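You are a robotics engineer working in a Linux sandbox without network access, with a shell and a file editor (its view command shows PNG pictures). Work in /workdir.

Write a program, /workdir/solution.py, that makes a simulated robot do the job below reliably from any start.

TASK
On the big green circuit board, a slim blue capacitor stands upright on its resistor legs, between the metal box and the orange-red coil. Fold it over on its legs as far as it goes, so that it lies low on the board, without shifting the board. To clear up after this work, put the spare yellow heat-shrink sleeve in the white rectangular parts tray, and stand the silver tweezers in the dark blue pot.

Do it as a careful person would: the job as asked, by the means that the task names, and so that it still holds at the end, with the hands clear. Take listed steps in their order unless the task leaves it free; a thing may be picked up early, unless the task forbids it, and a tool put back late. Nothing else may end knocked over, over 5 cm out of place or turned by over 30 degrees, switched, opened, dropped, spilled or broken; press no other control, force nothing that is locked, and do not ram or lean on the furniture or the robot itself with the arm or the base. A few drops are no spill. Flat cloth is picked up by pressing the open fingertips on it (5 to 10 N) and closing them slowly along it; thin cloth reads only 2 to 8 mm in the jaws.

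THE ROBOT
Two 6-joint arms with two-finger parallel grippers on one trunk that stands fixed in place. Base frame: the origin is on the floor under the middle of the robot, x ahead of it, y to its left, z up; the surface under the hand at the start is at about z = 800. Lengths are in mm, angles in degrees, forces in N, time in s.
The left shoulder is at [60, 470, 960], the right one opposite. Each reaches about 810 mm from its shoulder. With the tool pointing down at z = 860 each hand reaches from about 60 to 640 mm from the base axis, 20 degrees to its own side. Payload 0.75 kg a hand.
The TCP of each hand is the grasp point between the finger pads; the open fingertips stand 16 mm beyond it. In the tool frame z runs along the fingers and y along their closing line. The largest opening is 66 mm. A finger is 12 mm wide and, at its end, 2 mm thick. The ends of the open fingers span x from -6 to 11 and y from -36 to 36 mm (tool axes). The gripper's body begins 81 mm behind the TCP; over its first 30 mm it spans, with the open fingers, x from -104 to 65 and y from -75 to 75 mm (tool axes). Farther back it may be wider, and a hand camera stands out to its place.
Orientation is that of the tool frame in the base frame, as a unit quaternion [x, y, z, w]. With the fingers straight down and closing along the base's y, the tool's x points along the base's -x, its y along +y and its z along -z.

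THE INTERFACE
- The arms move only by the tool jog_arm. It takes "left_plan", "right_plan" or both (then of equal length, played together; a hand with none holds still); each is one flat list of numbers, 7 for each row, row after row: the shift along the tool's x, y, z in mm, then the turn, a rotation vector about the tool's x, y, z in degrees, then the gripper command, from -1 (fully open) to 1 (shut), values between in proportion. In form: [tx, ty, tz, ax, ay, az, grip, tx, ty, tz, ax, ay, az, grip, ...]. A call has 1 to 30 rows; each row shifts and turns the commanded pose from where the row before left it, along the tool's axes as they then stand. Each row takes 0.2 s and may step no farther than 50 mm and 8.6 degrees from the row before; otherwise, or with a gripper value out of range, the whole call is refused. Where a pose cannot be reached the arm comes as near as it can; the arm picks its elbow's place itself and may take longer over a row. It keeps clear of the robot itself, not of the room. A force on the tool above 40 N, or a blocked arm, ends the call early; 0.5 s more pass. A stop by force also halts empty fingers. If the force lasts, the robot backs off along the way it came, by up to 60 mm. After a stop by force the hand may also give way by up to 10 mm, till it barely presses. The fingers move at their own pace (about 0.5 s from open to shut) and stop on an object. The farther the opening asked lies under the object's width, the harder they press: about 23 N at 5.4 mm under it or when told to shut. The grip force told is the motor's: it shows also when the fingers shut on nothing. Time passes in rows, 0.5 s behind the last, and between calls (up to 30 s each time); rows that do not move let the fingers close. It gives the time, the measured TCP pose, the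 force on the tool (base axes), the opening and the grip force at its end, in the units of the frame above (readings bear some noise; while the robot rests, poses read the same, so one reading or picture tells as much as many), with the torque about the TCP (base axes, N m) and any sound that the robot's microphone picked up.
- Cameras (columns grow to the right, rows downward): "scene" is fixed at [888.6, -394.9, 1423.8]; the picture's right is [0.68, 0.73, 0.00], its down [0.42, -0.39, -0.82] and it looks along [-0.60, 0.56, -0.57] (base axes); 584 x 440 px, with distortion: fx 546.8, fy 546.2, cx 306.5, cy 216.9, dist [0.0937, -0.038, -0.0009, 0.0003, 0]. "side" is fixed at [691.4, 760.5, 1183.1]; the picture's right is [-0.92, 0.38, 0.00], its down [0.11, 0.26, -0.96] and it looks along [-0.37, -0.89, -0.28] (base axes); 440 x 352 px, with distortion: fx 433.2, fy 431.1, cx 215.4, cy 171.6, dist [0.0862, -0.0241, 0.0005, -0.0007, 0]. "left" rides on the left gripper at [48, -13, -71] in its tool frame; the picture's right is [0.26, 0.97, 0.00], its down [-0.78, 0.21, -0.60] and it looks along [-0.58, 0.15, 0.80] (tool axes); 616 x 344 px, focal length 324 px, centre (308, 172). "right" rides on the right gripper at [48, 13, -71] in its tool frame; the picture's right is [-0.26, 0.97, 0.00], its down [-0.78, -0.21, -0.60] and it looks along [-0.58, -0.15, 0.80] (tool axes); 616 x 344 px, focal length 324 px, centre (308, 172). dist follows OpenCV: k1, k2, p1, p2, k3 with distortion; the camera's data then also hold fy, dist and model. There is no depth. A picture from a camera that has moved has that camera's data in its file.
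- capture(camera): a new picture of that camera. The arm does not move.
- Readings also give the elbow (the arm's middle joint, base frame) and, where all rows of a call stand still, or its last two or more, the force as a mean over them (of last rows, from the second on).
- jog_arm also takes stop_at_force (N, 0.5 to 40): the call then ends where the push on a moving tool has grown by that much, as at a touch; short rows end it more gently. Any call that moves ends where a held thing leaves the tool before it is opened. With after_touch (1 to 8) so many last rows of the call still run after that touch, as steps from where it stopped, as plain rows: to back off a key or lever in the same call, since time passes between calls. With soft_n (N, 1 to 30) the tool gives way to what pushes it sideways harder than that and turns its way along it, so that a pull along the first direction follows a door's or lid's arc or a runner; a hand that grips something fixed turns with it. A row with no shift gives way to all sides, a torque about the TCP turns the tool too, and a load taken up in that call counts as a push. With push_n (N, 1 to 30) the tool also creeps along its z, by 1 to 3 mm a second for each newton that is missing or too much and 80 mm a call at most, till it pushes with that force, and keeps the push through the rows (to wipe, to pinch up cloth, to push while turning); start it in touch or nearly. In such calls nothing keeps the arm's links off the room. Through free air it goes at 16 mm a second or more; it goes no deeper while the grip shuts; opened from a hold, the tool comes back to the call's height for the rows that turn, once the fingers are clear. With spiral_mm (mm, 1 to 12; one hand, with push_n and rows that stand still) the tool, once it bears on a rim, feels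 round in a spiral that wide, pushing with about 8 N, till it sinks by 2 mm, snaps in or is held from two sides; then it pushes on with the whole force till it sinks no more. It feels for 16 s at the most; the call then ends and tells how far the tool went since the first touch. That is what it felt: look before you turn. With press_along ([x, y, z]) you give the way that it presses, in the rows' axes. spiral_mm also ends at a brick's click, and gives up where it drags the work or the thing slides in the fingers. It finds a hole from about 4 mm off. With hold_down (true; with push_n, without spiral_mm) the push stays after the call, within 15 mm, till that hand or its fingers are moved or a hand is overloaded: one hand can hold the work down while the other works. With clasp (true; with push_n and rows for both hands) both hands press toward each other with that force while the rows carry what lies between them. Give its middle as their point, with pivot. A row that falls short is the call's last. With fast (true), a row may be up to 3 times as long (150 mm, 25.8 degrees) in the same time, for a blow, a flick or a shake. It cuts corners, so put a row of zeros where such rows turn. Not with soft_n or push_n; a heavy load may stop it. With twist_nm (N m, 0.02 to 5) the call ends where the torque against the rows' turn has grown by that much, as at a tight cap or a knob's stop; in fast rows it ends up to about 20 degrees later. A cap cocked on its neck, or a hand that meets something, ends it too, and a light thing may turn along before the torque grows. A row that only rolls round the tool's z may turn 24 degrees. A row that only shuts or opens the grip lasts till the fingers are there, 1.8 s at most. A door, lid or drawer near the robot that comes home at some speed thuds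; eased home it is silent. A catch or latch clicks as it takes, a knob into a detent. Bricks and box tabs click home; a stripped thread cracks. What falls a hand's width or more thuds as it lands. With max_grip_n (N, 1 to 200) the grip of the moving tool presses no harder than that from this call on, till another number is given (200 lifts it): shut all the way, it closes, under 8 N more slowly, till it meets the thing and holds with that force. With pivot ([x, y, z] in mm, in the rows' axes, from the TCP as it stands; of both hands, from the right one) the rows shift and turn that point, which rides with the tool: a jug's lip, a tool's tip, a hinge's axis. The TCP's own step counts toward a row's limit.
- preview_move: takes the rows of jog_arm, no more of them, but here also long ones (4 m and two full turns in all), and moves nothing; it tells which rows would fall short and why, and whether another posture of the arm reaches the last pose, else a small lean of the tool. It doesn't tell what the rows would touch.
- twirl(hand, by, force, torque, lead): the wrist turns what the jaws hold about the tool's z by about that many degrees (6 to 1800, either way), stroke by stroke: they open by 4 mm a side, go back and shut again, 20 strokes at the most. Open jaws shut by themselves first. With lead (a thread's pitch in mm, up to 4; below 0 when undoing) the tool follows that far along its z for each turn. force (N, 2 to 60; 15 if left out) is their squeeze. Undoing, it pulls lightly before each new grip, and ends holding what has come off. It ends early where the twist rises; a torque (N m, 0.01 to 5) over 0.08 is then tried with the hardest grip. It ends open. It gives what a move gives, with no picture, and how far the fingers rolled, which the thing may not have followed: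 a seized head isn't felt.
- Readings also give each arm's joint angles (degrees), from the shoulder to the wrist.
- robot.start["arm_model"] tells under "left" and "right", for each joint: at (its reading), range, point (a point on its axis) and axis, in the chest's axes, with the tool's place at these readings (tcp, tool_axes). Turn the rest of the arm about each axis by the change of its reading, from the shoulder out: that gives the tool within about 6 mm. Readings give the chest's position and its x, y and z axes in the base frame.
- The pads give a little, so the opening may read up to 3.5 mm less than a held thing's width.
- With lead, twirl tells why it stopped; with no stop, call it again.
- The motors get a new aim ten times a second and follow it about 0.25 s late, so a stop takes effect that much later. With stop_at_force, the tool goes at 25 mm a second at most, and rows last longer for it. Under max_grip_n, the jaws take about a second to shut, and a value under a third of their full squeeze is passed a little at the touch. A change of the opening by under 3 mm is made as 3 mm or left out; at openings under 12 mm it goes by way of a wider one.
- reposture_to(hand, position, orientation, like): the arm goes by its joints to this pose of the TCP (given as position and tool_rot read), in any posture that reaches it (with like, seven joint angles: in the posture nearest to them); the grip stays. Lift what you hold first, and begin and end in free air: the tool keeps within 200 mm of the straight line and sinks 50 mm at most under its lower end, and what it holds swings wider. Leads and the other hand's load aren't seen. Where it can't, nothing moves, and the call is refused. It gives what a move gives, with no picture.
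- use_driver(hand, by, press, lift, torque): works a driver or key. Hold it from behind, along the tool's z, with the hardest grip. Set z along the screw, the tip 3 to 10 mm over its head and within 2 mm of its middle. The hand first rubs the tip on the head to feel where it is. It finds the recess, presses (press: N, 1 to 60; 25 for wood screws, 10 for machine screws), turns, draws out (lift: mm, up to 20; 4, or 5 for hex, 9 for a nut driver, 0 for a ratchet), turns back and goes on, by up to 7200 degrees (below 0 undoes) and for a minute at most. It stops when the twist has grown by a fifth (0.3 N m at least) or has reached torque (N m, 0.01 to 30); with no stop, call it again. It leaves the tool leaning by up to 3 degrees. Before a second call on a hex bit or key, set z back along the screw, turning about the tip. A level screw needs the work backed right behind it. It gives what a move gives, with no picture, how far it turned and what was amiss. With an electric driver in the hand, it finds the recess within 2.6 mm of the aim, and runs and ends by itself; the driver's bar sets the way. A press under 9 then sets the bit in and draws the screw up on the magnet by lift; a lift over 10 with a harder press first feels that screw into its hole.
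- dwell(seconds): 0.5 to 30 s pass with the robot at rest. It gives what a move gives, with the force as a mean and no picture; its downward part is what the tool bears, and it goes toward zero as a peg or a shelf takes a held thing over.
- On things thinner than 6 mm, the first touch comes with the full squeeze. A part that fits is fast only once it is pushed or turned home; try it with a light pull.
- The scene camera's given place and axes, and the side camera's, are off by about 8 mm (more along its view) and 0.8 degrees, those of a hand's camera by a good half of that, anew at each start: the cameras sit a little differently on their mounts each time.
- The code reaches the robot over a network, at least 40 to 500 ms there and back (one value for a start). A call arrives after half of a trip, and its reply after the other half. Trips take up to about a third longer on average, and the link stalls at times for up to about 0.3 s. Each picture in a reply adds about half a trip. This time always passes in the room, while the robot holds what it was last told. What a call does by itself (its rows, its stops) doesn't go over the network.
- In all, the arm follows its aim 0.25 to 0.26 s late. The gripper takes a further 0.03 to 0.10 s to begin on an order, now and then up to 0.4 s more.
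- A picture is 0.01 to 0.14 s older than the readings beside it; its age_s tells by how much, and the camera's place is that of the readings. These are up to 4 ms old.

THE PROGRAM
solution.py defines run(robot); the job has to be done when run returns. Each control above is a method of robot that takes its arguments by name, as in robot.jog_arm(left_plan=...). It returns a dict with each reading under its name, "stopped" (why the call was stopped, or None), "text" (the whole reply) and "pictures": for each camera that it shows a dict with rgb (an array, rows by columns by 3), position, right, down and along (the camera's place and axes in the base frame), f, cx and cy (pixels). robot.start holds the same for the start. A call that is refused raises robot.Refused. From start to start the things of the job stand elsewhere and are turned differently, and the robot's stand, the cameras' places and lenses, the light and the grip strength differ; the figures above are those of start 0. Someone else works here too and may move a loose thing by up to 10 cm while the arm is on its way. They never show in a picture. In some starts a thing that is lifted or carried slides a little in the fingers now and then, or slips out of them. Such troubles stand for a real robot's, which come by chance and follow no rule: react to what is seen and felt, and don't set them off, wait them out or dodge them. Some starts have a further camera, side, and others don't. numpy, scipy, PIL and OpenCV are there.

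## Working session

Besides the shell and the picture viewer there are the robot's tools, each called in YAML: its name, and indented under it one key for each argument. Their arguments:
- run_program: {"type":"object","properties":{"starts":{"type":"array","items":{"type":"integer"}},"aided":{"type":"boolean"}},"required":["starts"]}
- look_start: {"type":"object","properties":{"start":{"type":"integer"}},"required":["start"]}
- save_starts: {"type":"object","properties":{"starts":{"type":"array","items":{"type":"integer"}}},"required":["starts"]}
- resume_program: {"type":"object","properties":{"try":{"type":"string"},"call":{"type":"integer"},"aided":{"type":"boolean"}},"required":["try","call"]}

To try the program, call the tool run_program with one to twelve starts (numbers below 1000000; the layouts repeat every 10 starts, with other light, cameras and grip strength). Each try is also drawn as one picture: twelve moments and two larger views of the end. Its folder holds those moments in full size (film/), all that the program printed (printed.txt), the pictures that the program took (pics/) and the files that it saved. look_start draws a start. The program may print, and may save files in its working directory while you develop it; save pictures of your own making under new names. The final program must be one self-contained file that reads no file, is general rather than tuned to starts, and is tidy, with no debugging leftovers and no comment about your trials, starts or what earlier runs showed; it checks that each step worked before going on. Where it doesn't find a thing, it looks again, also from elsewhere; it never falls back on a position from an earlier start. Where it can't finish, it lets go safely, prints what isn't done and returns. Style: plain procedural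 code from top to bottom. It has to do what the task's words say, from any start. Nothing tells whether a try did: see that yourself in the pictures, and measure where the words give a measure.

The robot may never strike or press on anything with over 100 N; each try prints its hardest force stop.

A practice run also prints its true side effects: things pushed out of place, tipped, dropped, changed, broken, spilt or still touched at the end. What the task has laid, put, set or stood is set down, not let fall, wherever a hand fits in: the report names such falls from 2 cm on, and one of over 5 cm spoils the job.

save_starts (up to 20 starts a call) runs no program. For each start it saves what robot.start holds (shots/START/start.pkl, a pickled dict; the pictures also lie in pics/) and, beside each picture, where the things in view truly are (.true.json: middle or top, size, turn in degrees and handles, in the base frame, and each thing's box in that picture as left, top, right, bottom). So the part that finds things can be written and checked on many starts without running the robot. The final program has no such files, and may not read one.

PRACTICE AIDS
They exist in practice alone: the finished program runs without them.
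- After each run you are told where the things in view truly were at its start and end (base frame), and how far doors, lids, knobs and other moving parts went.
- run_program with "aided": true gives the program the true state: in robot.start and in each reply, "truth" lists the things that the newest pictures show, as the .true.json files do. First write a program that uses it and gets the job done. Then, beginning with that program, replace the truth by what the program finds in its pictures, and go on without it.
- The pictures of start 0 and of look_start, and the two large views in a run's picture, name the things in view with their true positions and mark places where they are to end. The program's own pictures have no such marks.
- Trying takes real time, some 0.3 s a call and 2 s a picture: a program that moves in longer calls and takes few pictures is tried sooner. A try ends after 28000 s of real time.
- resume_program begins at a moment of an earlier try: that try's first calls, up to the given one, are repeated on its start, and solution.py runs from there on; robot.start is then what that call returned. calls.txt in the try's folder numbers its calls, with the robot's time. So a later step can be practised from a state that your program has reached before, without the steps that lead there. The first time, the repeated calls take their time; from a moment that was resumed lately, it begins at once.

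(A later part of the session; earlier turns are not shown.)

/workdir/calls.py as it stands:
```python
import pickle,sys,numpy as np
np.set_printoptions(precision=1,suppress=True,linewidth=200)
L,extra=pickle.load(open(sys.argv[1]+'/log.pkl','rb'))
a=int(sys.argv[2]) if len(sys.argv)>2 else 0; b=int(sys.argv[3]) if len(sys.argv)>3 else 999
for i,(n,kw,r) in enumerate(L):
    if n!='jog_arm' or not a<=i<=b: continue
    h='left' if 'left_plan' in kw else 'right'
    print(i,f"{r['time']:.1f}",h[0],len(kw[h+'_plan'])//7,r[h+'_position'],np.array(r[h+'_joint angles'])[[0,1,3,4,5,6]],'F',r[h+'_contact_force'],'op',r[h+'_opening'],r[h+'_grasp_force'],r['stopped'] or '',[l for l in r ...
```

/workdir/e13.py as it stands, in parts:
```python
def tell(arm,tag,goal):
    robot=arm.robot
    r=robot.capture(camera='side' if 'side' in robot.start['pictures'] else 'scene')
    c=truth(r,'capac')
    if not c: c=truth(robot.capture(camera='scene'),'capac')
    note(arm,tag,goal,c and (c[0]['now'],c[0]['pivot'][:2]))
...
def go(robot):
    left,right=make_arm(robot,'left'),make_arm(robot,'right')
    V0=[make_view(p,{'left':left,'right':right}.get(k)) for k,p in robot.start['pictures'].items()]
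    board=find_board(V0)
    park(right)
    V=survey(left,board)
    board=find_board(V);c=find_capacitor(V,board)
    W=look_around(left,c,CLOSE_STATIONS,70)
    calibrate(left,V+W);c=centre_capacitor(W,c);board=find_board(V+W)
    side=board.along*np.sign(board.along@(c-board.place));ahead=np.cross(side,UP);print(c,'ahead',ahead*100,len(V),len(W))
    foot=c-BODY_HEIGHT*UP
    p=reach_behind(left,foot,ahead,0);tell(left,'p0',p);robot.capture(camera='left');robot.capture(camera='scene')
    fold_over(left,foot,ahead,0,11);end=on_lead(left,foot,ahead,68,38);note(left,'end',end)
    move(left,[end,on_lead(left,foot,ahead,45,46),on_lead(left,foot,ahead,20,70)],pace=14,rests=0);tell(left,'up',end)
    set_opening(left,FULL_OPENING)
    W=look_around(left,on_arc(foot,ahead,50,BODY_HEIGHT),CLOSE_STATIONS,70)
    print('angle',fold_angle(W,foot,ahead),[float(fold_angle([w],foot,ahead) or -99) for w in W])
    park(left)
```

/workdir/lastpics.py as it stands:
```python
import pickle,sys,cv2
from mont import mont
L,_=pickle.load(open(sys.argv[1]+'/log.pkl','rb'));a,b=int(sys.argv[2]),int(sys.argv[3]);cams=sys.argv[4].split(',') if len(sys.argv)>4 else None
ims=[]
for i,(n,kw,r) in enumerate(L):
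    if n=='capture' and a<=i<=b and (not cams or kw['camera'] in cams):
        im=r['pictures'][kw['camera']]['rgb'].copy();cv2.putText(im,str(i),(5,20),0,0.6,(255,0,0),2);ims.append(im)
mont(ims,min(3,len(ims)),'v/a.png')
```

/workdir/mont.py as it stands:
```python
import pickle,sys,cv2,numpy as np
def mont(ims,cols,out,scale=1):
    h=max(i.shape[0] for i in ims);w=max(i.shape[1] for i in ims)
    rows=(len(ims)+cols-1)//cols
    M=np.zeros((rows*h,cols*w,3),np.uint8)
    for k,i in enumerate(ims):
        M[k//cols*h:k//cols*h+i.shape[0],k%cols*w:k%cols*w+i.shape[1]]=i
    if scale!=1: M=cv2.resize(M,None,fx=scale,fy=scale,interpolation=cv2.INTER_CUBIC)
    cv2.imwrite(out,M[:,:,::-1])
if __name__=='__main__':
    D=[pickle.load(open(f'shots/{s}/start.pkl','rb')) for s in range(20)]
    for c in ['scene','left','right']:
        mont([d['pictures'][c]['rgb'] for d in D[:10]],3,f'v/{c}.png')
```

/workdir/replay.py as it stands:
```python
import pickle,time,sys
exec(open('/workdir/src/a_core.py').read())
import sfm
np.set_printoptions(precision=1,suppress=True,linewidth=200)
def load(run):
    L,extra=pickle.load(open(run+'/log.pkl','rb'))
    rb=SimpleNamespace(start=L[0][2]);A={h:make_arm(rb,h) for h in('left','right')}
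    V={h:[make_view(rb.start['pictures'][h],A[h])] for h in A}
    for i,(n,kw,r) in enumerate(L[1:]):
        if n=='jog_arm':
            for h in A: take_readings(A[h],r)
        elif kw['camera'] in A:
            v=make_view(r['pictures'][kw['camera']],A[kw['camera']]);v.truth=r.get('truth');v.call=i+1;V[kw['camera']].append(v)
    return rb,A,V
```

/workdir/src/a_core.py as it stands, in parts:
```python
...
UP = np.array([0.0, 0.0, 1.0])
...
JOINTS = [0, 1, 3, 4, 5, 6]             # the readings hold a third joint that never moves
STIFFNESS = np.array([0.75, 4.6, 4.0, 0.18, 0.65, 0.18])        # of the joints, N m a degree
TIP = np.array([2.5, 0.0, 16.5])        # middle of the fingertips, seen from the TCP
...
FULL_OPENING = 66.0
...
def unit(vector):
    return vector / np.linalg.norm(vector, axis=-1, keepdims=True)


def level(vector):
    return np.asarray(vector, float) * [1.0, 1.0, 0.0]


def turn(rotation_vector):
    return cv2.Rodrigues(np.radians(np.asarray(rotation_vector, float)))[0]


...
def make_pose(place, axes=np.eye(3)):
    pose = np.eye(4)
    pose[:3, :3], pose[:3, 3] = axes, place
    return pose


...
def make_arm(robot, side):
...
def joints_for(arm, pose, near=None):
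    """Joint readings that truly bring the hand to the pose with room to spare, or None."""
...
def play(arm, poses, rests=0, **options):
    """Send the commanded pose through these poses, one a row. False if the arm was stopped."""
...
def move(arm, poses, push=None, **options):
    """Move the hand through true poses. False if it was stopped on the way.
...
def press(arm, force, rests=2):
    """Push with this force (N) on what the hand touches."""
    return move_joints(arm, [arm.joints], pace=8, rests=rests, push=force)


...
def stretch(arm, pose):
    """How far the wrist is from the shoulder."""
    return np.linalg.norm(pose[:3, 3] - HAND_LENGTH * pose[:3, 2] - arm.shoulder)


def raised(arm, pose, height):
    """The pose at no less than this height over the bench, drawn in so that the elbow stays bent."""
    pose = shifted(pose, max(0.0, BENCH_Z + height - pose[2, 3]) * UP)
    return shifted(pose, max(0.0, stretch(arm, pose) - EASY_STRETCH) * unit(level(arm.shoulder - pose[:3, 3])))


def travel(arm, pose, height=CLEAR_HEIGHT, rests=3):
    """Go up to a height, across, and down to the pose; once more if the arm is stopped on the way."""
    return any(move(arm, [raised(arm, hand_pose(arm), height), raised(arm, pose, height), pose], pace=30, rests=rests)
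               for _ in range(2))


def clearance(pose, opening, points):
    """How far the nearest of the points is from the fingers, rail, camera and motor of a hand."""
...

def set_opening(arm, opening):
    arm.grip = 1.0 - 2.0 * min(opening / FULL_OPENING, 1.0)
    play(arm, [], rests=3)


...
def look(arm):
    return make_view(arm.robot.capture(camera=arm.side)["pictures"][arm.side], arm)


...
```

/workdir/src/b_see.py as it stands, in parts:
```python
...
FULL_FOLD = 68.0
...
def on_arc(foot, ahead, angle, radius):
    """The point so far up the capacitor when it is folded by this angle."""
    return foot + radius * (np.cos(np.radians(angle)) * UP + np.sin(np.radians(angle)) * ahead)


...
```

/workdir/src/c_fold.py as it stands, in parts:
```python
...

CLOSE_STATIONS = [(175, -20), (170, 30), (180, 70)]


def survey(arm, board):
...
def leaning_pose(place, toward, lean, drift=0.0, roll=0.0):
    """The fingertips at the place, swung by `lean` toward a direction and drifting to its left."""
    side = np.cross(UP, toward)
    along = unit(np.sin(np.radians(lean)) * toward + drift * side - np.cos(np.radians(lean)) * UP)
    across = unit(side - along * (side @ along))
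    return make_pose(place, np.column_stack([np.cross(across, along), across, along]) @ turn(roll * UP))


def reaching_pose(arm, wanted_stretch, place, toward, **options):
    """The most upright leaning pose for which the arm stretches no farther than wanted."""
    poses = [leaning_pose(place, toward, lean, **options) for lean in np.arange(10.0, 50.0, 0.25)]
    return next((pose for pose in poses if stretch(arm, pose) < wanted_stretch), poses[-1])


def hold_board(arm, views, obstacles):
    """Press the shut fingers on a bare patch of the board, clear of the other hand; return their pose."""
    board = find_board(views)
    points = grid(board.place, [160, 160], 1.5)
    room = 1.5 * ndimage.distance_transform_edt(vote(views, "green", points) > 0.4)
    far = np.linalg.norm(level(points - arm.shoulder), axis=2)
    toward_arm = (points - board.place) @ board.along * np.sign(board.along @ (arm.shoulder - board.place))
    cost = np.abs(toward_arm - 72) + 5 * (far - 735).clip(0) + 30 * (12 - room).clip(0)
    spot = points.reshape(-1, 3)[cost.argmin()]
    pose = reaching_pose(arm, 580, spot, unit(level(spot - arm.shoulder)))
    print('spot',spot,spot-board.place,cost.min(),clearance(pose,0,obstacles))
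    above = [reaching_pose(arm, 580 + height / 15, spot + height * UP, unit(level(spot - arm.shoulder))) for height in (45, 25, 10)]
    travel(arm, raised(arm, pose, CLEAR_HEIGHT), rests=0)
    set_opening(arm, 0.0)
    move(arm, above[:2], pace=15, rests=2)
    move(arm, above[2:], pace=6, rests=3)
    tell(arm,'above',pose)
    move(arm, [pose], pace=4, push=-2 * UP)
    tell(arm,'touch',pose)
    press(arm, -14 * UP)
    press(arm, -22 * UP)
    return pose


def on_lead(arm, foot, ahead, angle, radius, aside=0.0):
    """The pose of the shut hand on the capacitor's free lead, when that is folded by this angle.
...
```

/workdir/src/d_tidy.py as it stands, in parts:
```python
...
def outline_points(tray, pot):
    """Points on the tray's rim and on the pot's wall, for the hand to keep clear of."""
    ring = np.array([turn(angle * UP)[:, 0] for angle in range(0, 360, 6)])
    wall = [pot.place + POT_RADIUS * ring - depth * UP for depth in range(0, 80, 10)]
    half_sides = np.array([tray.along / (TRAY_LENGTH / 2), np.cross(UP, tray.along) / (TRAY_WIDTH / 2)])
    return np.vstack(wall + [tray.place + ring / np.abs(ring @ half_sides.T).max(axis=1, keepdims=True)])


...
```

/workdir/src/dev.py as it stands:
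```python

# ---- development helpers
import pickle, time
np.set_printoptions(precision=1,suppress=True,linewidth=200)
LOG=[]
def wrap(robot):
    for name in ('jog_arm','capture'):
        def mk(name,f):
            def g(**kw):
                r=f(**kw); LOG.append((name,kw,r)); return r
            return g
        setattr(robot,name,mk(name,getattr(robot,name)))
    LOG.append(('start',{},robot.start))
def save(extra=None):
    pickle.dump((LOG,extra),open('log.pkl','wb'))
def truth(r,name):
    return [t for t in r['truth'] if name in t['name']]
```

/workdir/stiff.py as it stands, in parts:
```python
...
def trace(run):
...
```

```bash
cd /workdir && python - <<'E'
s=open('src/a_core.py').read()
s=s.replace('''def set_opening(arm, opening):
    arm.grip = 1.0 - 2.0 * min(opening / FULL_OPENING, 1.0)
    play(arm, [], rests=3)''','''def set_opening(arm, opening, rests=3, **options):
    arm.grip = 1.0 - 2.0 * min(opening / FULL_OPENING, 1.0)
    play(arm, [], rests, **options)''')
open('src/a_core.py','w').write(s)
s=open('src/c_fold.py').read()
open('src/c_fold_push.py.txt','w').write(s)
s=s[:s.index('def hold_board')]+'''def on_lead(arm, foot, ahead, angle, radius=PINCH_RADIUS):
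    """The pose that has the capacitor's free lead between the fingertips, when it is folded by this angle.

    The hand leans more as the fold goes on, so that shoulder and elbow each keep moving one way.
    """
    side = np.cross(UP, ahead)
    bearing = unit(level(foot - arm.shoulder)) @ side
    drift = np.sign(bearing) * np.interp(abs(bearing), [0.45, 0.51], [0.08, 0.17])
    last = leaning_pose(on_arc(foot, ahead, FULL_FOLD, PINCH_RADIUS), ahead, 42, drift)
    wanted = np.clip(stretch(arm, last), 574, 589) + 4.0 * (1 - angle / FULL_FOLD)
    pose = reaching_pose(arm, wanted, on_arc(foot + 2 * side, ahead, angle, radius), ahead, drift=drift)
    return pose @ make_pose([1.5, 0.0, 3.5])


def pinch_lead(arm, foot, ahead, angle):
    """Bring the fingers round the lead, which is folded by this angle, and shut them lightly."""
    poses = [on_lead(arm, foot, ahead, angle - back, PINCH_RADIUS + out) for back, out in ((20, 36), (15, 18), (8, 6), (0, 0))]
    travel(arm, raised(arm, poses[0], 100), 100, rests=0)
    set_opening(arm, 16.0)
    move(arm, poses[:2], pace=12, rests=2)
    move(arm, poses[2:3], pace=5, rests=2)
    move(arm, poses[3:], pace=4, rests=3)
    tell(arm,'round',poses[3]);look(arm)
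    set_opening(arm, 0.0, rests=7, max_grip_n=14)
    return poses[3]


def fold_push(arm, foot, angle):
    out = unit(level(foot - arm.shoulder))
    along = np.interp(angle, [0, 15, 30, 45, FULL_FOLD], [14, 13, 10, 6, 2.5])
    return on_arc(0.0, out, angle + 90, 5.0) - on_arc(0.0, out, angle, along)
'''
s=s.replace("CLOSE_STATIONS = [(175, -20), (170, 30), (180, 70)]\n","CLOSE_STATIONS = [(175, -20), (170, 30), (180, 70)]\nPINCH_RADIUS = 42.0\n")
open('src/c_fold.py','w').write(s)
s=open('e13.py').read()
a=s.index("    p=reach_behind");b=s.index("    set_opening(left,FULL_OPENING)")
s=s[:a]+'''    p=pinch_lead(left,foot,ahead,0);tell(left,f'pinch {left.opening} {left.reply["left_grasp_force"]}',p);look(left)
    for angles in ([2],[8,15],[22,30],[38,45],[53,60,68]):
        poses=[on_lead(left,foot,ahead,a) for a in angles]
        ok=move(left,poses,pace=7,push=[fold_push(left,foot,a) for a in angles]);tell(left,f'{angles[-1]} {left.opening} {left.reply["left_contact_force"]}',poses[-1])
        if not ok: break
    look(left)
    if ok: move(left,poses[-1:],pace=7,push=-10*UP);tell(left,'press',poses[-1])
    press(left,0*UP,0);set_opening(left,12,max_grip_n=200);tell(left,'open',poses[-1])
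    move(left,[on_lead(left,foot,ahead,45,56),on_lead(left,foot,ahead,20,75)],pace=12,rests=0);tell(left,'up',poses[-1])
'''+s[b:]
open('e14.py','w').write(s)
E
cat src/a_core.py src/b_see.py src/c_fold.py src/d_tidy.py src/dev.py e14.py > solution.py; python - <<'E'
import pickle
exec(open('/workdir/solution.py').read())
rb=SimpleNamespace(start=pickle.load(open('/workdir/shots/0/start.pkl','rb')));a=make_arm(rb,'left')
for y in (112,162,212):
  foot=np.array([663.,y,806]);ah=np.array([1.,0,0])
  for an,r in ((-20,78),(-15,60),(-8,48),(0,42),(15,42),(30,42),(45,42),(68,42)):
    p=on_lead(a,foot,ah,an,r);print(y,an,p[:3,3],round(np.degrees(np.arccos(-p[2,2]))),joints_for(a,p),(p@[62,0,-78,1])[:3])
E
```

```text
112 -20 [636.4 113.4 875.5] 26 [33.2 57.6 32.5 -5.5 64.  32.3] [547.9 126.5 919.4]
112 -15 [647.7 113.4 860.2] 29 [33.  59.4 32.6 -6.8 60.2 32.6] [557.5 126.5 900.6]
112 -8 [656.7 113.4 849.8] 30 [32.9 60.7 32.6 -8.1 57.2 32.9] [565.2 126.5 887. ]
112 0 [663.5 113.4 844.3] 32 [32.9 61.2 33.5 -9.5 54.3 33.6] [570.7 126.5 878.3]
112 15 [674.6 113.4 842.9] 35 [ 32.8  61.8  33.6 -11.9  50.8  34.5] [580.  126.5 871.5]
112 30 [684.9 113.4 838.7] 39 [ 32.8  62.6  34.3 -14.6  46.9  36. ] [588.9 126.5 862. ]
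112 45 [693.8 113.4 832.1] 41 [ 32.8  63.5  35.1 -17.6  42.8  38. ] [596.7 126.5 850.3]
112 68 [703.3 113.4 818.2] 45 [ 32.8  65.2  36.1 -22.1  37.6  41.4] [605.2 126.5 830.5]
162 -20 [636.3 163.7 875.5] 24 [30.2 51.7 43.  -7.9 62.8 31.4] [548.7 170.5 922.4]
162 -15 [647.6 163.7 860.2] 26 [30.  53.5 43.2 -9.3 58.9 32. ] [558.2 170.5 903.6]
162 -8 [656.6 163.7 849.7] 28 [ 29.9  54.8  43.4 -10.7  55.8  32.6] [565.7 170.5 890. ]
162 0 [663.4 163.7 844.2] 30 [ 29.9  55.5  43.6 -12.   53.4  33.3] [571.3 170.5 881.7]
162 15 [674.5 163.7 842.8] 33 [ 29.9  56.1  43.9 -14.4  49.8  34.7] [580.4 170.5 875. ]
162 30 [684.8 163.7 838.7] 36 [ 29.9  56.8  44.6 -17.3  45.8  36.7] [589.1 170.5 865.5]
162 45 [693.7 163.7 832. ] 39 [ 29.8  57.9  44.9 -20.2  42.3  38.8] [596.8 170.5 854.3]
162 68 [703.1 163.7 818.1] 42 [ 29.8  59.7  45.7 -24.7  37.5  42.5] [605.1 170.5 834.8]
212 -20 [635.9 213.7 875.5] 18 [25.  49.9 45.1 -3.4 67.3 25. ] [553.4 219.9 931. ]
212 -15 [647.2 213.7 860.2] 20 [24.8 51.7 45.  -4.3 63.8 25.2] [562.8 219.9 912.8]
212 -8 [656.2 213.7 849.7] 22 [24.7 52.9 45.3 -5.3 60.5 25.5] [570.  219.9 899.4]
212 0 [663.  213.7 844.2] 23 [24.7 53.7 45.1 -6.  58.5 25.8] [575.5 219.9 891.5]
212 15 [674.1 213.7 842.8] 27 [24.7 54.  45.8 -7.8 54.6 26.6] [584.1 219.9 885.1]
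212 30 [684.4 213.7 838.6] 30 [24.6 54.7 46.3 -9.7 50.8 27.7] [592.3 219.9 876.1]
212 45 [693.3 213.7 831.9] 32 [ 24.6  55.6  46.7 -11.4  47.3  28.8] [599.6 219.9 865.4]
212 68 [702.7 213.7 818. ] 35 [ 24.6  57.2  47.3 -13.8  42.7  30.5] [607.5 219.9 847. ]
```

```bash
cd /workdir && sed -i 's/make_pose(\[1.5, 0.0, 3.5\])/make_pose([1.0, 0.0, 2.5])/' src/c_fold.py && cat src/a_core.py src/b_see.py src/c_fold.py src/d_tidy.py src/dev.py e14.py > solution.py
```

```text
(no output)
```

run_program:
  starts: [7]
  aided: true

```text
start 7: the program ran to its end; ended at 101 s after 43 calls; force stops 1, the hardest at 40 N; side effects: none; picture: runs/017_start7/film.png
truly, at the start (base frame, mm): upright blue capacitor middle [663.0, 111.0, 824.0], turned to -0.0 degrees (shut 0.0, open 68.0); wide heat-shrink sleeve middle [410.0, 220.0, 803.0], turned -90.0 degrees; white parts tray top [380.0, 100.0, 803.0], turned -90.0 degrees; curved tweezers middle [299.0, 35.0, 801.0], turned 91.0 degrees; tool pot middle [348.0, -247.0, 840.0], turned 53.0 degrees; cement resistor middle [362.0, 100.0, 806.0], turned -96.0 degrees; cement resistor middle [386.0, 100.0, 806.0], turned -82.0 degrees; white parts tray middle [380.0, 100.0, 807.0], turned -90.0 degrees; one-amp ceramic fuse middle [416.0, 116.0, 806.0], turned -90.0 degrees; two-amp ceramic fuse middle [410.0, 86.0, 806.0], turned -70.0 degrees; tweezers leaf middle [299.0, 35.0, 805.0], turned to 5.0 degrees (shut 5.0, open 0.0); video chip middle [609.0, 122.0, 811.0], turned -90.0 degrees; wide heat-shrink sleeve middle [534.0, -122.0, 805.0], turned -80.0 degrees; flux brush middle [559.0, 345.0, 807.0], turned -28.0 degrees; thin heat-shrink sleeve middle [538.0, -52.0, 803.0], turned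 -70.0 degrees; phase trimmer wheel middle [636.0, 50.0, 810.0], turned to -0.0 degrees (shut -130.0, open 130.0)
truly, at the end (base frame, mm): upright blue capacitor middle [665.0, 110.0, 824.0], turned to 4.7 degrees (shut 0.0, open 68.0); wide heat-shrink sleeve middle [410.0, 220.0, 803.0], turned -90.0 degrees; white parts tray top [380.0, 100.0, 803.0], turned -90.0 degrees; curved tweezers middle [299.0, 35.0, 801.0], turned 91.0 degrees; tool pot middle [348.0, -247.0, 840.0], turned 53.0 degrees; iron cord middle [599.0, -450.0, 806.0]; test cartridge middle [546.0, -290.0, 809.0], turned -90.0 degrees; flux brush middle [559.0, 345.0, 807.0], turned -28.0 degrees; block battery middle [593.0, -616.0, 808.0], turned 105.0 degrees; wand cable middle [648.0, 539.0, 807.0]; red test lead middle [546.0, -738.0, 806.0]; solvent dish middle [650.0, 385.0, 815.0], turned -90.0 degrees; soldering iron middle [722.0, -470.0, 840.0], turned -90.0 degrees; block battery middle [668.0, -585.0, 808.0], turned 80.0 degrees; video upgrade board middle [618.0, -250.0, 804.0], turned -90.0 degrees
truly, parts that move: upright blue capacitor turns from 0 (shut) to 68 (open) degrees: -0 at the start, -0 to 4.7 on the way, 4.7 at the end; tweezers leaf turns from 5 (shut) to 0 (open) degrees: 5 at the start, 5 to 5 on the way, 5 at the end; phase trimmer wheel turns from -130 (shut) to 130 (open) degrees: -0 at the start, -0 to -0 on the way, -0 at the end; hue trimmer wheel turns from -130 (shut) to 130 (open) degrees: -0 at the start, -0 to -0 on the way, -0 at the end; reset button slides from 0 (shut) to 2 (open) mm: -0 at the start, -0 to -0 on the way, -0 at the end; channel switch slides from 0 (shut) to 5 (open) mm: 0 at the start, 0 to 0 on the way, 0 at the end;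 fume fan switch slides from 0 (shut) to 12 (open) mm: 0 at the start, 0 to 0 on the way, 0 at the end
[654.8  90.7 827. ] ahead [100.  -3.   0.] 5 3
round err [-1.   0.8 -2.4] lean 33 q [61.8 33.1 54.3] F 18  (-0.0, [663.0, 107.0])
pinch 0.0 30.4 err [-0.2 -0.2 -2.7] lean 33 q [61.8 33.4 53.7] F 24  (0.9, [663.0, 106.0])
2 0.0 [26.5, -16.4, 7.5] err [-1.9  0.  -2.4] lean 33 q [61.2 34.6 52.7] F 32  (1.0, [663.0, 106.0])
15 0.0 [5.1, -4.3, 1.2] err [-9.9  0.1 -1.3] lean 33 q [61.9 33.3 53.3] F 7 stopped in row 4 (left hand): the force on the tool passed its limit at 40 N (the readings are from after the stop); the commanded pose is now the measured one (2.9, [663.0, 106.0])
open err [-10.1   0.2  -1.3] lean 33 q [61.7 33.5 53.2] F 13  (4.7, [663.0, 106.0])
up err [15.2 -1.2 38.6] lean 43 q [59.2 35.2 46. ] F 8  (4.7, [663.0, 106.0])
angle 4.0 [-99.0, 37.0, 7.0]
```

```bash
cd /workdir && python calls.py runs/017_start7 20 44 | cut -c1-250; python stiff.py runs/017_start7 | cut -c1-200 | tail -14 | head -10; python lastpics.py runs/017_start7 24 42 left
```

```text
20 57.8 l 6 [654.3, 108.4, 857.4] [ 34.9  61.9  32.9 -15.4  54.5  35.5] F [-14.5, 10.3, 3.0] op 15.7 0.1  
23 61.7 l 7 [654.9, 107.2, 857.1] [ 35.   61.9  33.2 -15.9  53.7  35. ] F [17.6, -14.3, 8.2] op 0.0 30.4  
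26 65.4 l 8 [654.6, 107.6, 857.0] [ 34.7  61.3  34.4 -14.7  52.8  34.9] F [26.5, -16.4, 7.5] op 0.0 30.0  
28 67.6 l 5 [656.2, 107.6, 856.7] [ 34.6  62.   33.  -14.3  53.5  34.8] F [5.1, -4.3, 1.2] op 0.0 30.1 stopped in row 4 (left hand): the force on the tool passed its limit at 40 N (the readings are from after the stop); the commanded pose is now the 
31 69.8 l 1 [656.1, 107.6, 856.8] [ 34.6  62.   33.  -14.2  53.5  34.7] F [5.7, -3.0, 1.5] op 0.0 30.5  ['stops so far: 1, the hardest at 40 N']
32 71.5 l 3 [656.0, 107.7, 856.7] [ 34.5  62.   33.  -14.2  53.5  34.6] F [10.3, -7.7, 1.6] op 11.9 0.0  ['stops so far: 1, the hardest at 40 N']
34 74.8 l 9 [678.1, 104.7, 896.3] [ 35.   59.4  34.8 -22.5  46.2  39. ] F [1.7, -0.6, -7.7] op 11.9 0.1  ['stops so far: 1, the hardest at 40 N']
36 77.3 l 3 [678.2, 104.8, 899.7] [ 35.1  59.4  34.3 -22.7  46.7  39.1] F [3.1, -0.8, -5.8] op 66.1 0.0  ['stops so far: 1, the hardest at 40 N']
37 83.5 l 26 [615.0, 146.1, 861.2] [ 31.3  49.2  54.1  -4.4  51.8 -19. ] F [4.0, -4.2, 5.7] op 66.1 0.1  ['stops so far: 1, the hardest at 40 N']
39 88.2 l 16 [605.6, 104.9, 859.9] [35.4 49.5 55.5 -7.6 45.2 36.7] F [4.9, -3.5, 6.2] op 66.1 0.0  ['stops so far: 1, the hardest at 40 N']
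41 92.6 l 15 [610.3, 78.0, 878.5] [37.4 50.3 52.2 -9.6 43.1 79.8] F [3.1, -0.5, 4.9] op 66.1 0.1  ['stops so far: 1, the hardest at 40 N']
43 100.6 l 26 [312.7, 487.9, 1061.2] [ -1.2 -21.  111.2  -3.6  88.4   0.5] F [13.6, -1.7, 5.5] op 66.1 0.2  ['stops so far: 1, the hardest at 40 N']
runs/017_start7 left k0=1.06(-1.8,2.7) r0.66 k1=1.88(-4.1,8.7) r2.88 k2=2.08(3.3,-4.3) r3.82 k3=0.32(-0.1,0.4) r0.27 k4=2.28(-2.3,4.8) r2.53 k5=0.08(-0.2,0.3) r0.06
runs/017_start7 right k0=-0.16(-0.2,-0.1) r0.00 k1=0.07(-0.1,-0.0) r0.00 k2=1.68(3.2,0.8) r0.00 k3=0.17(-0.2,-0.1) r0.00 k4=-0.83(1.9,0.5) r0.00 k5=-0.01(-0.0,-0.0) r0.00
18 left [645.5 108.8 854.2] e [-0.1 -0.4  1.2 -0.6 -1.2  0.3] tau [ 0.8  0.7 -1.6  0.1 -2.4 -0. ] F [-10.7   7.9   3.3]
19 left [656.6 106.1 852.1] e [-0.  -0.2  1.1 -0.5 -0.8  0.1] tau [-0.1  2.1  0.3 -0.  -0.9 -0. ] F [-5.2  3.   4.3]
20 left [661.2 106.6 842.3] e [-0.  -0.5  1.5 -0.5 -1.5  0.2] tau [ 0.9 -0.1 -2.5  0.  -3.1 -0. ] F [-14.5  10.3   3. ]
23 left [662.  105.4 842.1] e [-0.1 -0.5  1.2 -0.2 -0.8  0.7] tau [-2.1  7.4  7.   0.2  4.1  0.1] F [ 17.6 -14.3   8.2]
26 left [661.6 105.5 842. ] e [ 0.2 -0.   1.8  0.5  0.3  1.2] tau [-0.1  8.4  9.1  1.2  6.   0.2] F [ 26.5 -16.4   7.5]
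28 left [663.1 105.5 841.7] e [ 0.5  2.6  2.9 -1.8 -2.8  2.4] tau [-0.7  1.7  1.9  0.2  1.4  0.1] F [ 5.1 -4.3  1.2]
31 left [663.  105.5 841.8] e [ 0.   0.1 -0.1 -0.   0.1  0.1] tau [0.3 1.6 1.7 0.5 1.1 0.2] F [ 5.7 -3.   1.5]
32 left [662.9 105.6 841.7] e [ 0.   0.1 -0.3 -0.   0.1  0.1] tau [-0.9  2.3  3.   0.1  2.2  0.1] F [10.3 -7.7  1.6]
```

View /workdir/v/a.png

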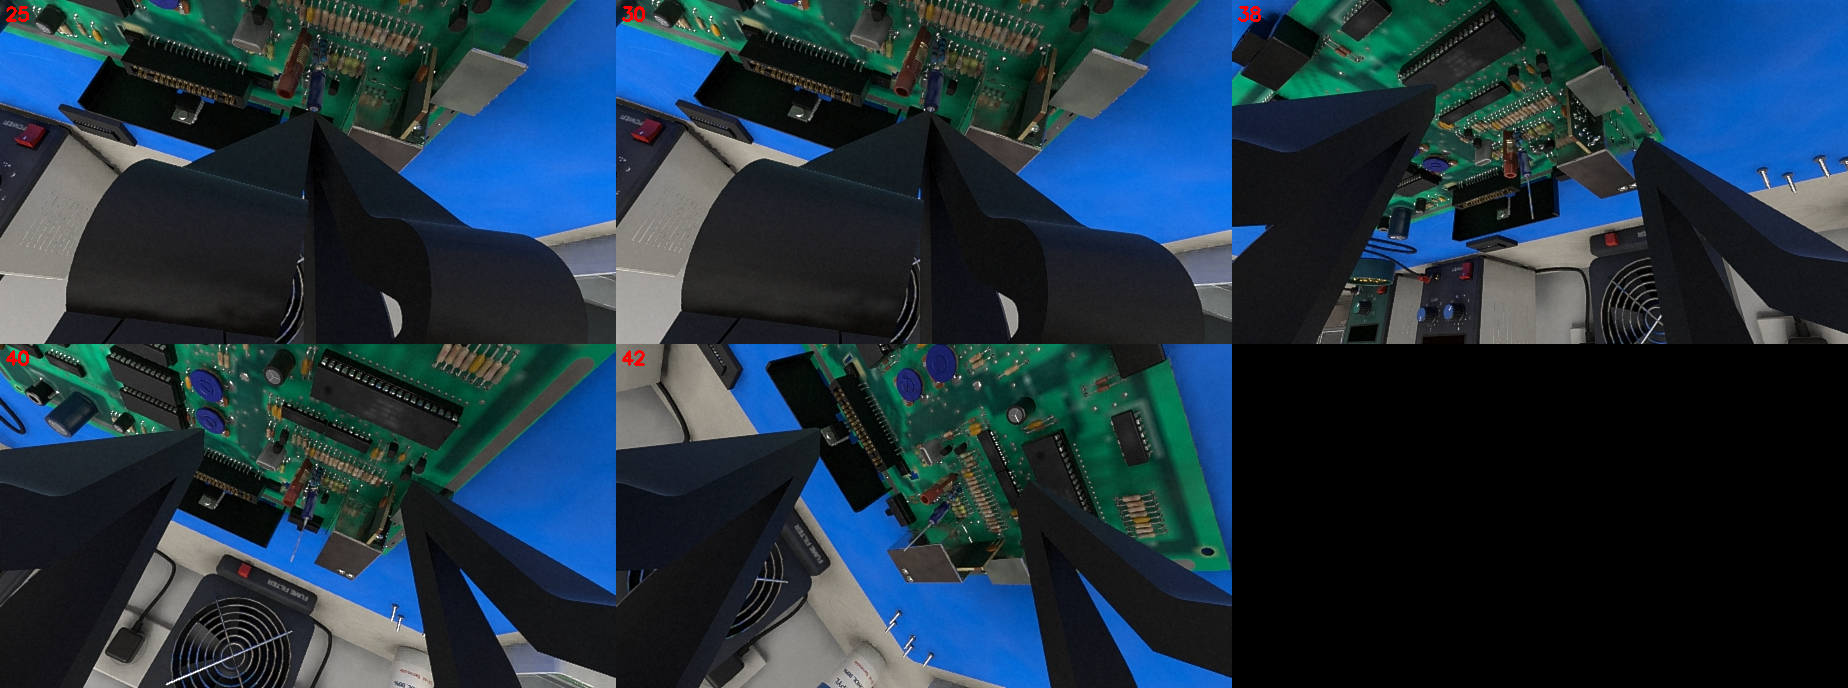

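```bash
cd /workdir && cp src/c_fold.py src/c_fold_pinch.py.txt && cp src/c_fold_push.py.txt src/c_fold.py && cat > t24.py <<'E'
src=open('stiff.py').read().split("if __name__")[0];exec(src)
import glob
np.set_printoptions(precision=2,suppress=True,linewidth=200)
for run in ['runs/013_start0','runs/014_start0','runs/015_start7','runs/016_start7','runs/011_start1','runs/010_start4']:
    L,_=pickle.load(open(run+'/log.pkl','rb'))
    T=trace(run)
    for h in ('left','right'):
        rows=[]
        for x in T:
            kw=L[x.i][1];plan=np.reshape(kw[x.h+'_plan'],(-1,7))
            if x.h!=h or x.stop or x.P[2,3]<853 or np.abs(plan[-2:,:6]).max()>0 or len(plan)<3: continue
            sh=np.array([60,470 if h=='left' else -470,960.]);w=x.P[:3,3]-216*x.P[:3,2]
            out=unit(level(w-sh));ax=np.cross(UP,out)
            # lever arms from the Jacobian, force moved to the wrist centre
            Jw=x.J[:3]*180/np.pi+np.cross(x.J[3:].T,w-x.P[:3,3]).T
            tw=-Jw.T@x.F/1000
            M=np.array(L[x.i][2][h+'_moment'])
            rows.append([x.e[1],x.e[2],x.e[4],tw[1],tw[2],np.linalg.norm(level(w-sh))/1000,x.q[2],M@ax,x.F@out,x.F[2],x.q[1]+x.q[2]])
        R=np.array(rows)
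        if len(R)<6: continue
        o=[]
        for e,t,g in ((0,3,R[:,5]),(1,4,np.sin(np.radians(R[:,10])))):
            X=np.c_[R[:,e],g,np.ones(len(R))];b=np.linalg.lstsq(X,R[:,t],rcond=None)[0];o.append(f'{b} res {np.std(R[:,t]-X@b):.2f} of {np.std(R[:,t]):.2f}')
        print(run,h,len(R),*o)
        if run.endswith('014_start0') and h=='left': print(R[:,:10])
E
python t24.py
```

```text
runs/013_start0 left 17 [ 2.67  8.91 -3.12] res 0.42 of 2.56 [ 1.89 -4.43  4.58] res 1.28 of 1.44
runs/014_start0 left 25 [ 2.55  9.61 -3.11] res 0.71 of 2.80 [ 1.43 -5.14  4.87] res 1.16 of 1.32
[[  0.17   0.06  -0.13   1.92  -1.66   0.46  63.59  -0.35 -18.47  -7.4 ]
 [  0.13   0.32  -0.69   2.35  -1.42   0.5   56.39  -0.11 -21.9   -5.6 ]
 [  0.19   0.09  -0.38   2.18  -1.23   0.53  52.42   0.33 -21.57  -4.2 ]
 [ -2.14   0.75  -0.58  -3.54   0.74   0.5   63.95   0.11  19.53   1.1 ]
 [ -0.01   0.67  -0.39   1.85   0.11   0.54  57.46  -0.13  -7.21   1.9 ]
 [  0.24   0.27  -0.38   1.98   1.75   0.54  59.72   0.38   5.42   4.7 ]
 [ -0.12   0.45  -0.74   2.85  -1.13   0.55  52.73   0.01 -24.12   0.1 ]
 [  1.07  -0.43   0.19   1.37   1.19   0.32 110.69   0.3   -0.16   4.2 ]
 [  0.29  -0.6    0.17   1.89  -1.2    0.56  48.67  -0.28 -22.03  -2.  ]
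 [  0.26  -0.55   0.18   2.44  -1.24   0.57  44.86  -0.3  -28.12  -0.6 ]
 [ -2.03  -0.57   0.63  -4.09  -0.33   0.56  48.76  -0.34  18.35  -3.5 ]
 [  0.59  -0.11   0.05   2.45   1.62   0.55  52.44   0.37   2.96   5.  ]
 [  0.01   0.74  -0.59   2.52   1.43   0.55  53.66   0.36   0.86   4.7 ]
 [ -2.43   0.79  -0.71  -3.72   1.35   0.54  59.07   0.37  26.67  -2.  ]
 [  0.77   0.17  -0.06   1.84   1.74   0.27 120.63   0.34  -0.56   6.3 ]
 [  0.18  -0.07  -0.29   1.9   -1.5    0.38  98.19   0.32 -12.33  -1.8 ]
 [ -0.01  -0.06  -0.15   1.82  -1.9    0.48  64.    -0.33 -20.07  -6.2 ]
 [ -1.64   0.34  -0.08  -3.76   1.32   0.4   94.49  -0.05  17.8   -0.2 ]
 [ -2.4    0.52  -0.48  -4.42   0.98   0.5   77.37   0.15  20.03  -6.1 ]
 [ -0.06  -0.06   0.66   2.95  -1.17   0.54  64.58  -0.01 -19.38   4.5 ]
 [  0.11   0.08   0.24   3.49  -0.8    0.54  63.63   0.02 -18.9    5.8 ]
 [  0.09   0.15   0.18   3.01  -0.26   0.54  63.56  -0.04 -13.18   5.1 ]
 [ -2.09   0.29  -0.02  -4.01   1.44   0.48  84.62   0.22  19.76  -5.4 ]
 [ -1.9    0.33  -0.39  -3.5    1.44   0.49  63.76   0.37  24.15   3.8 ]
 [ -0.01   0.62  -0.53   2.44   1.94   0.51  60.52   0.37   3.72   6.3 ]]
runs/014_start0 right 8 [ 2.54  3.99 -1.82] res 0.50 of 2.86 [  2.64 -46.89  47.13] res 0.64 of 1.16
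runs/015_start7 left 9 [ 2.46 11.47 -4.83] res 0.31 of 1.73 [ 2.38  2.68 -3.14] res 0.89 of 1.58
runs/015_start7 right 6 [ 2.45  7.59 -2.86] res 0.32 of 2.83 [  1.11 -52.16  52.19] res 0.24 of 0.73
runs/016_start7 left 8 [ 2.55 15.83 -6.69] res 0.36 of 2.69 [  0.46 -76.66  75.71] res 1.04 of 1.48
runs/011_start1 left 9 [ 2.3  16.29 -7.3 ] res 0.57 of 2.32 [   2.84  159.88 -159.05] res 1.07 of 1.33
runs/011_start1 right 6 [ 2.49  1.02 -0.19] res 0.22 of 2.82 [   1.95  264.25 -263.21] res 0.99 of 1.36
runs/010_start4 left 8 [ 2.28 -1.69  1.04] res 1.52 of 3.13 [  0.54  53.29 -52.31] res 0.75 of 1.28
```

```bash
cd /workdir && for r in 016_start0 016_start7 014_start0; do python stiff.py runs/$r | cut -c1-160 | grep -E "^[0-9]+ (left|right) \[(6[4-9]|7|5[7-9])" | head -14; echo; done
```

```text
19 left [652.9 161.  862. ] e [-0.3  0.1  0.2  0.  -0.4 -0.5] tau [-0.7  1.8  0.4 -0.2 -0.6 -0. ] F [-2.9  0.4  3.6]
20 left [653.4 164.4 849.5] e [-0.2  0.3  0.1 -0.4 -0.2  0. ] tau [-0.6  3.8  3.  -0.2  1.1 -0. ] F [ 4.6 -3.4  5.5]
24 left [694.6 162.8 822.4] e [0.1 2.2 1.4 0.5 1.2 0.4] tau [-0.  10.1  8.   0.8  3.6  0.3] F [10.9 -5.2 12.1]
25 left [686.2 163.  876.5] e [ 0.1 -2.4 -0.  -0.2  0.  -0.1] tau [ 0.5 -4.1 -1.   0.1  0.8  0. ] F [ 7.7 -3.  -7.3]
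27 left [685.9 163.1 877.6] e [ 0.1 -2.3 -0.1  0.  -0.  -0.4] tau [ 1.  -3.7 -1.9  0.  -0.2 -0. ] F [ 2.2  0.6 -5.8]

20 left [645.5 106.4 847.5] e [ 0.  -2.3  0.7 -0.2 -0.7  0. ] tau [-1.3  2.4  6.6 -0.1  6.3 -0. ] F [ 31.2 -22.   -1.5]
21 left [652.8 104.5 845.7] e [-0.2 -0.4  0.9 -0.6 -1.2  0.3] tau [ 1.7 -3.7 -6.8 -0.  -6.3 -0.1] F [-28.   20.3   0.1]
25 left [696.5 101.2 825.6] e [0.2 2.4 2.1 0.2 0.9 0.4] tau [ 2.6  9.9  4.2  0.9  0.1 -0.1] F [-11.2  11.   15.2]
26 left [683.8 101.7 874. ] e [ 0.1 -2.8  0.7 -0.2 -0.4 -0.1] tau [-0.4 -2.8  0.8 -0.1  2.5  0. ] F [ 15.7 -10.   -6.2]
28 left [683.2 101.1 875.2] e [ 0.  -2.7  0.8 -0.3 -0.6 -0.1] tau [-0.2 -3.8 -1.2 -0.2  0.7  0. ] F [ 6.7 -4.2 -6.4]

38 right [583.5   2.5 853.2] e [ 0.2  0.8 -0.8 -0.2 -0.1  0. ] tau [ 0.1 -0.4 -3.8  0.1 -3.4  0. ] F [-15.8 -14.5   2.8]
39 right [586.8   5.3 821.6] e [-0.   0.7  0.1 -0.5 -0.1 -0. ] tau [-0.1  2.9  1.3 -0.  -0.   0. ] F [-1.4 -1.1  4.9]
40 right [589.7   3.  813.8] e [-0.2  0.2  1.3 -0.4  0.1 -0.2] tau [-0.8  7.9  9.2 -0.2  4.7  0. ] F [20.1 19.4  6.4]
44 left [646.3 163.7 863.2] e [-0.1  0.3 -0.5 -0.3  0.2  0. ] tau [-0.6 -2.4 -6.1 -0.3 -4.8 -0.1] F [-25.3  12.3  -0.6]
45 left [648.5 165.1 846.6] e [-0.1  0.7 -0.5 -0.4  0.4  0. ] tau [-0.4  3.5  2.6 -0.1  0.9 -0. ] F [ 3.8 -2.7  5.2]
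47 left [668.2 166.4 839.3] e [-0.1  0.1  0.9 -0.6 -1.  -0.1] tau [-0.4  2.5 -0.4 -0.2 -1.6 -0. ] F [-9.3  4.1  6. ]
49 left [680.9 166.1 832.7] e [-0.1  0.3  0.8 -0.4 -1.1  0.1] tau [ 0.   4.1  1.5  0.  -0.5 -0. ] F [-4.2  2.   7.5]
51 left [690.7 165.7 823.3] e [ 0.   0.7  0.6 -0.9 -0.9  0.7] tau [ 0.4  2.4 -2.8  0.  -3.6 -0. ] F [-22.7  11.5   8.5]
53 left [695.7 162.7 820.4] e [-0.   0.9  1.2 -0.4 -1.2  0.4] tau [-0.1  8.1  3.7  0.2  0.1  0. ] F [-4.6  1.9 13.3]
55 left [693.7 163.9 822. ] e [-0.3 -0.6  1.1 -0.1  0.3 -0. ] tau [-1.1  5.1  8.3  0.3  4.9  0. ] F [ 27.9 -15.5   2. ]
61 right [581.8  -3.8 863.8] e [ 0.1 -2.2  0.1 -0.4  0.3  0. ] tau [ 0.4 -0.2  5.3 -0.1  4.8 -0.1] F [24.2 20.7 -4.5]
```

```bash
cd /workdir && sed -i 's/STIFFNESS = np.array(\[0.75, 4.6, 4.0, 0.18, 0.65, 0.18\])/STIFFNESS = np.array([0.75, 4.6, 5.5, 0.18, 0.65, 0.18])/' src/a_core.py && cat > t25.py <<'E'
import pickle
for f in 'a_core b_see c_fold d_tidy'.split(): exec(open(f'src/{f}.py').read())
np.set_printoptions(precision=1,suppress=True,linewidth=200)
rb=SimpleNamespace(start=pickle.load(open('/workdir/shots/0/start.pkl','rb')));a=make_arm(rb,'right')
tray=SimpleNamespace(place=np.array([380,150,814.]),along=np.array([0,1.,0]))
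for spot,pp in (((577,2),(443,-106)),((579,-25),(443,-106)),((579,25),(357,-18)),((577,2),(434,-123)),((577,2),(460,-90))):
  pot=SimpleNamespace(place=np.array([*pp,880.]));ob=outline_points(tray,pot);spot=np.array([*spot,806.]);out=unit(level(spot-a.shoulder))
  print(spot,pp)
  for wanted in (572,582):
    for swing in (-20,0,20):
      o=[]
      for roll in (-90,-60,-30,0,30,60,90):
        p=reaching_pose(a,wanted,spot,turn(swing*UP)@out,roll=roll);o.append(round(clearance(p,0,ob)))
      print('  ',wanted,swing,round(np.degrees(np.arccos(-p[2,2]))),o)
E
python t25.py
```

```text
[577.   2. 806.] (443, -106)
   572 -20 40 [-16, -3, -3, -5, -13, -16, -16]
   572 0 36 [-13, -14, 0, 0, -3, -10, -13]
   572 20 40 [-6, -10, -12, 3, 3, -1, -6]
   582 -20 36 [-11, 3, 5, 1, -7, -8, -11]
   582 0 33 [-6, -9, 4, 7, 2, -6, -6]
   582 20 36 [-3, -3, -6, 7, 10, 5, -3]
[579. -25. 806.] (443, -106)
   572 -20 34 [-19, -6, -7, -7, -7, -18, -19]
   572 0 31 [-14, -14, -2, -2, -2, -3, -14]
   572 20 34 [4, -8, -9, 4, 5, 4, 4]
   582 -20 31 [-13, -1, 0, 0, -1, -13, -13]
   582 0 28 [-8, -9, 3, 5, 3, 1, -8]
   582 20 31 [4, -2, -5, 11, 11, 8, 4]
[579.  25. 806.] (357, -18)
   572 -20 47 [-2, 3, 3, 10, 16, 13, -2]
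   572 0 42 [35, 32, 39, 30, 45, 52, 39]
   572 20 47 [33, 53, 63, 65, 59, 76, 78]
   582 -20 43 [8, 14, 11, 21, 27, 22, 8]
   582 0 39 [43, 40, 43, 37, 53, 56, 46]
   582 20 43 [33, 53, 68, 65, 63, 81, 78]
[577.   2. 806.] (434, -123)
   572 -20 40 [-4, 7, 13, 7, -3, 0, -4]
   572 0 36 [1, -4, 8, 14, 8, -3, 1]
   572 20 40 [-1, 2, -3, 9, 15, 8, -1]
   582 -20 36 [2, 14, 22, 13, 3, 9, 2]
   582 0 33 [9, 2, 14, 22, 13, 4, 9]
   582 20 36 [3, 11, 4, 14, 24, 15, 3]
[577.   2. 806.] (460, -90)
   572 -20 40 [-27, -12, -14, -14, -25, -30, -27]
   572 0 36 [-29, -27, -13, -14, -13, -22, -29]
   572 20 40 [-14, -27, -25, -9, -14, -14, -14]
   582 -20 36 [-24, -10, -14, -14, -20, -27, -24]
   582 0 33 [-25, -23, -8, -12, -12, -18, -25]
   582 20 36 [-13, -22, -21, -5, -9, -10, -13]
```

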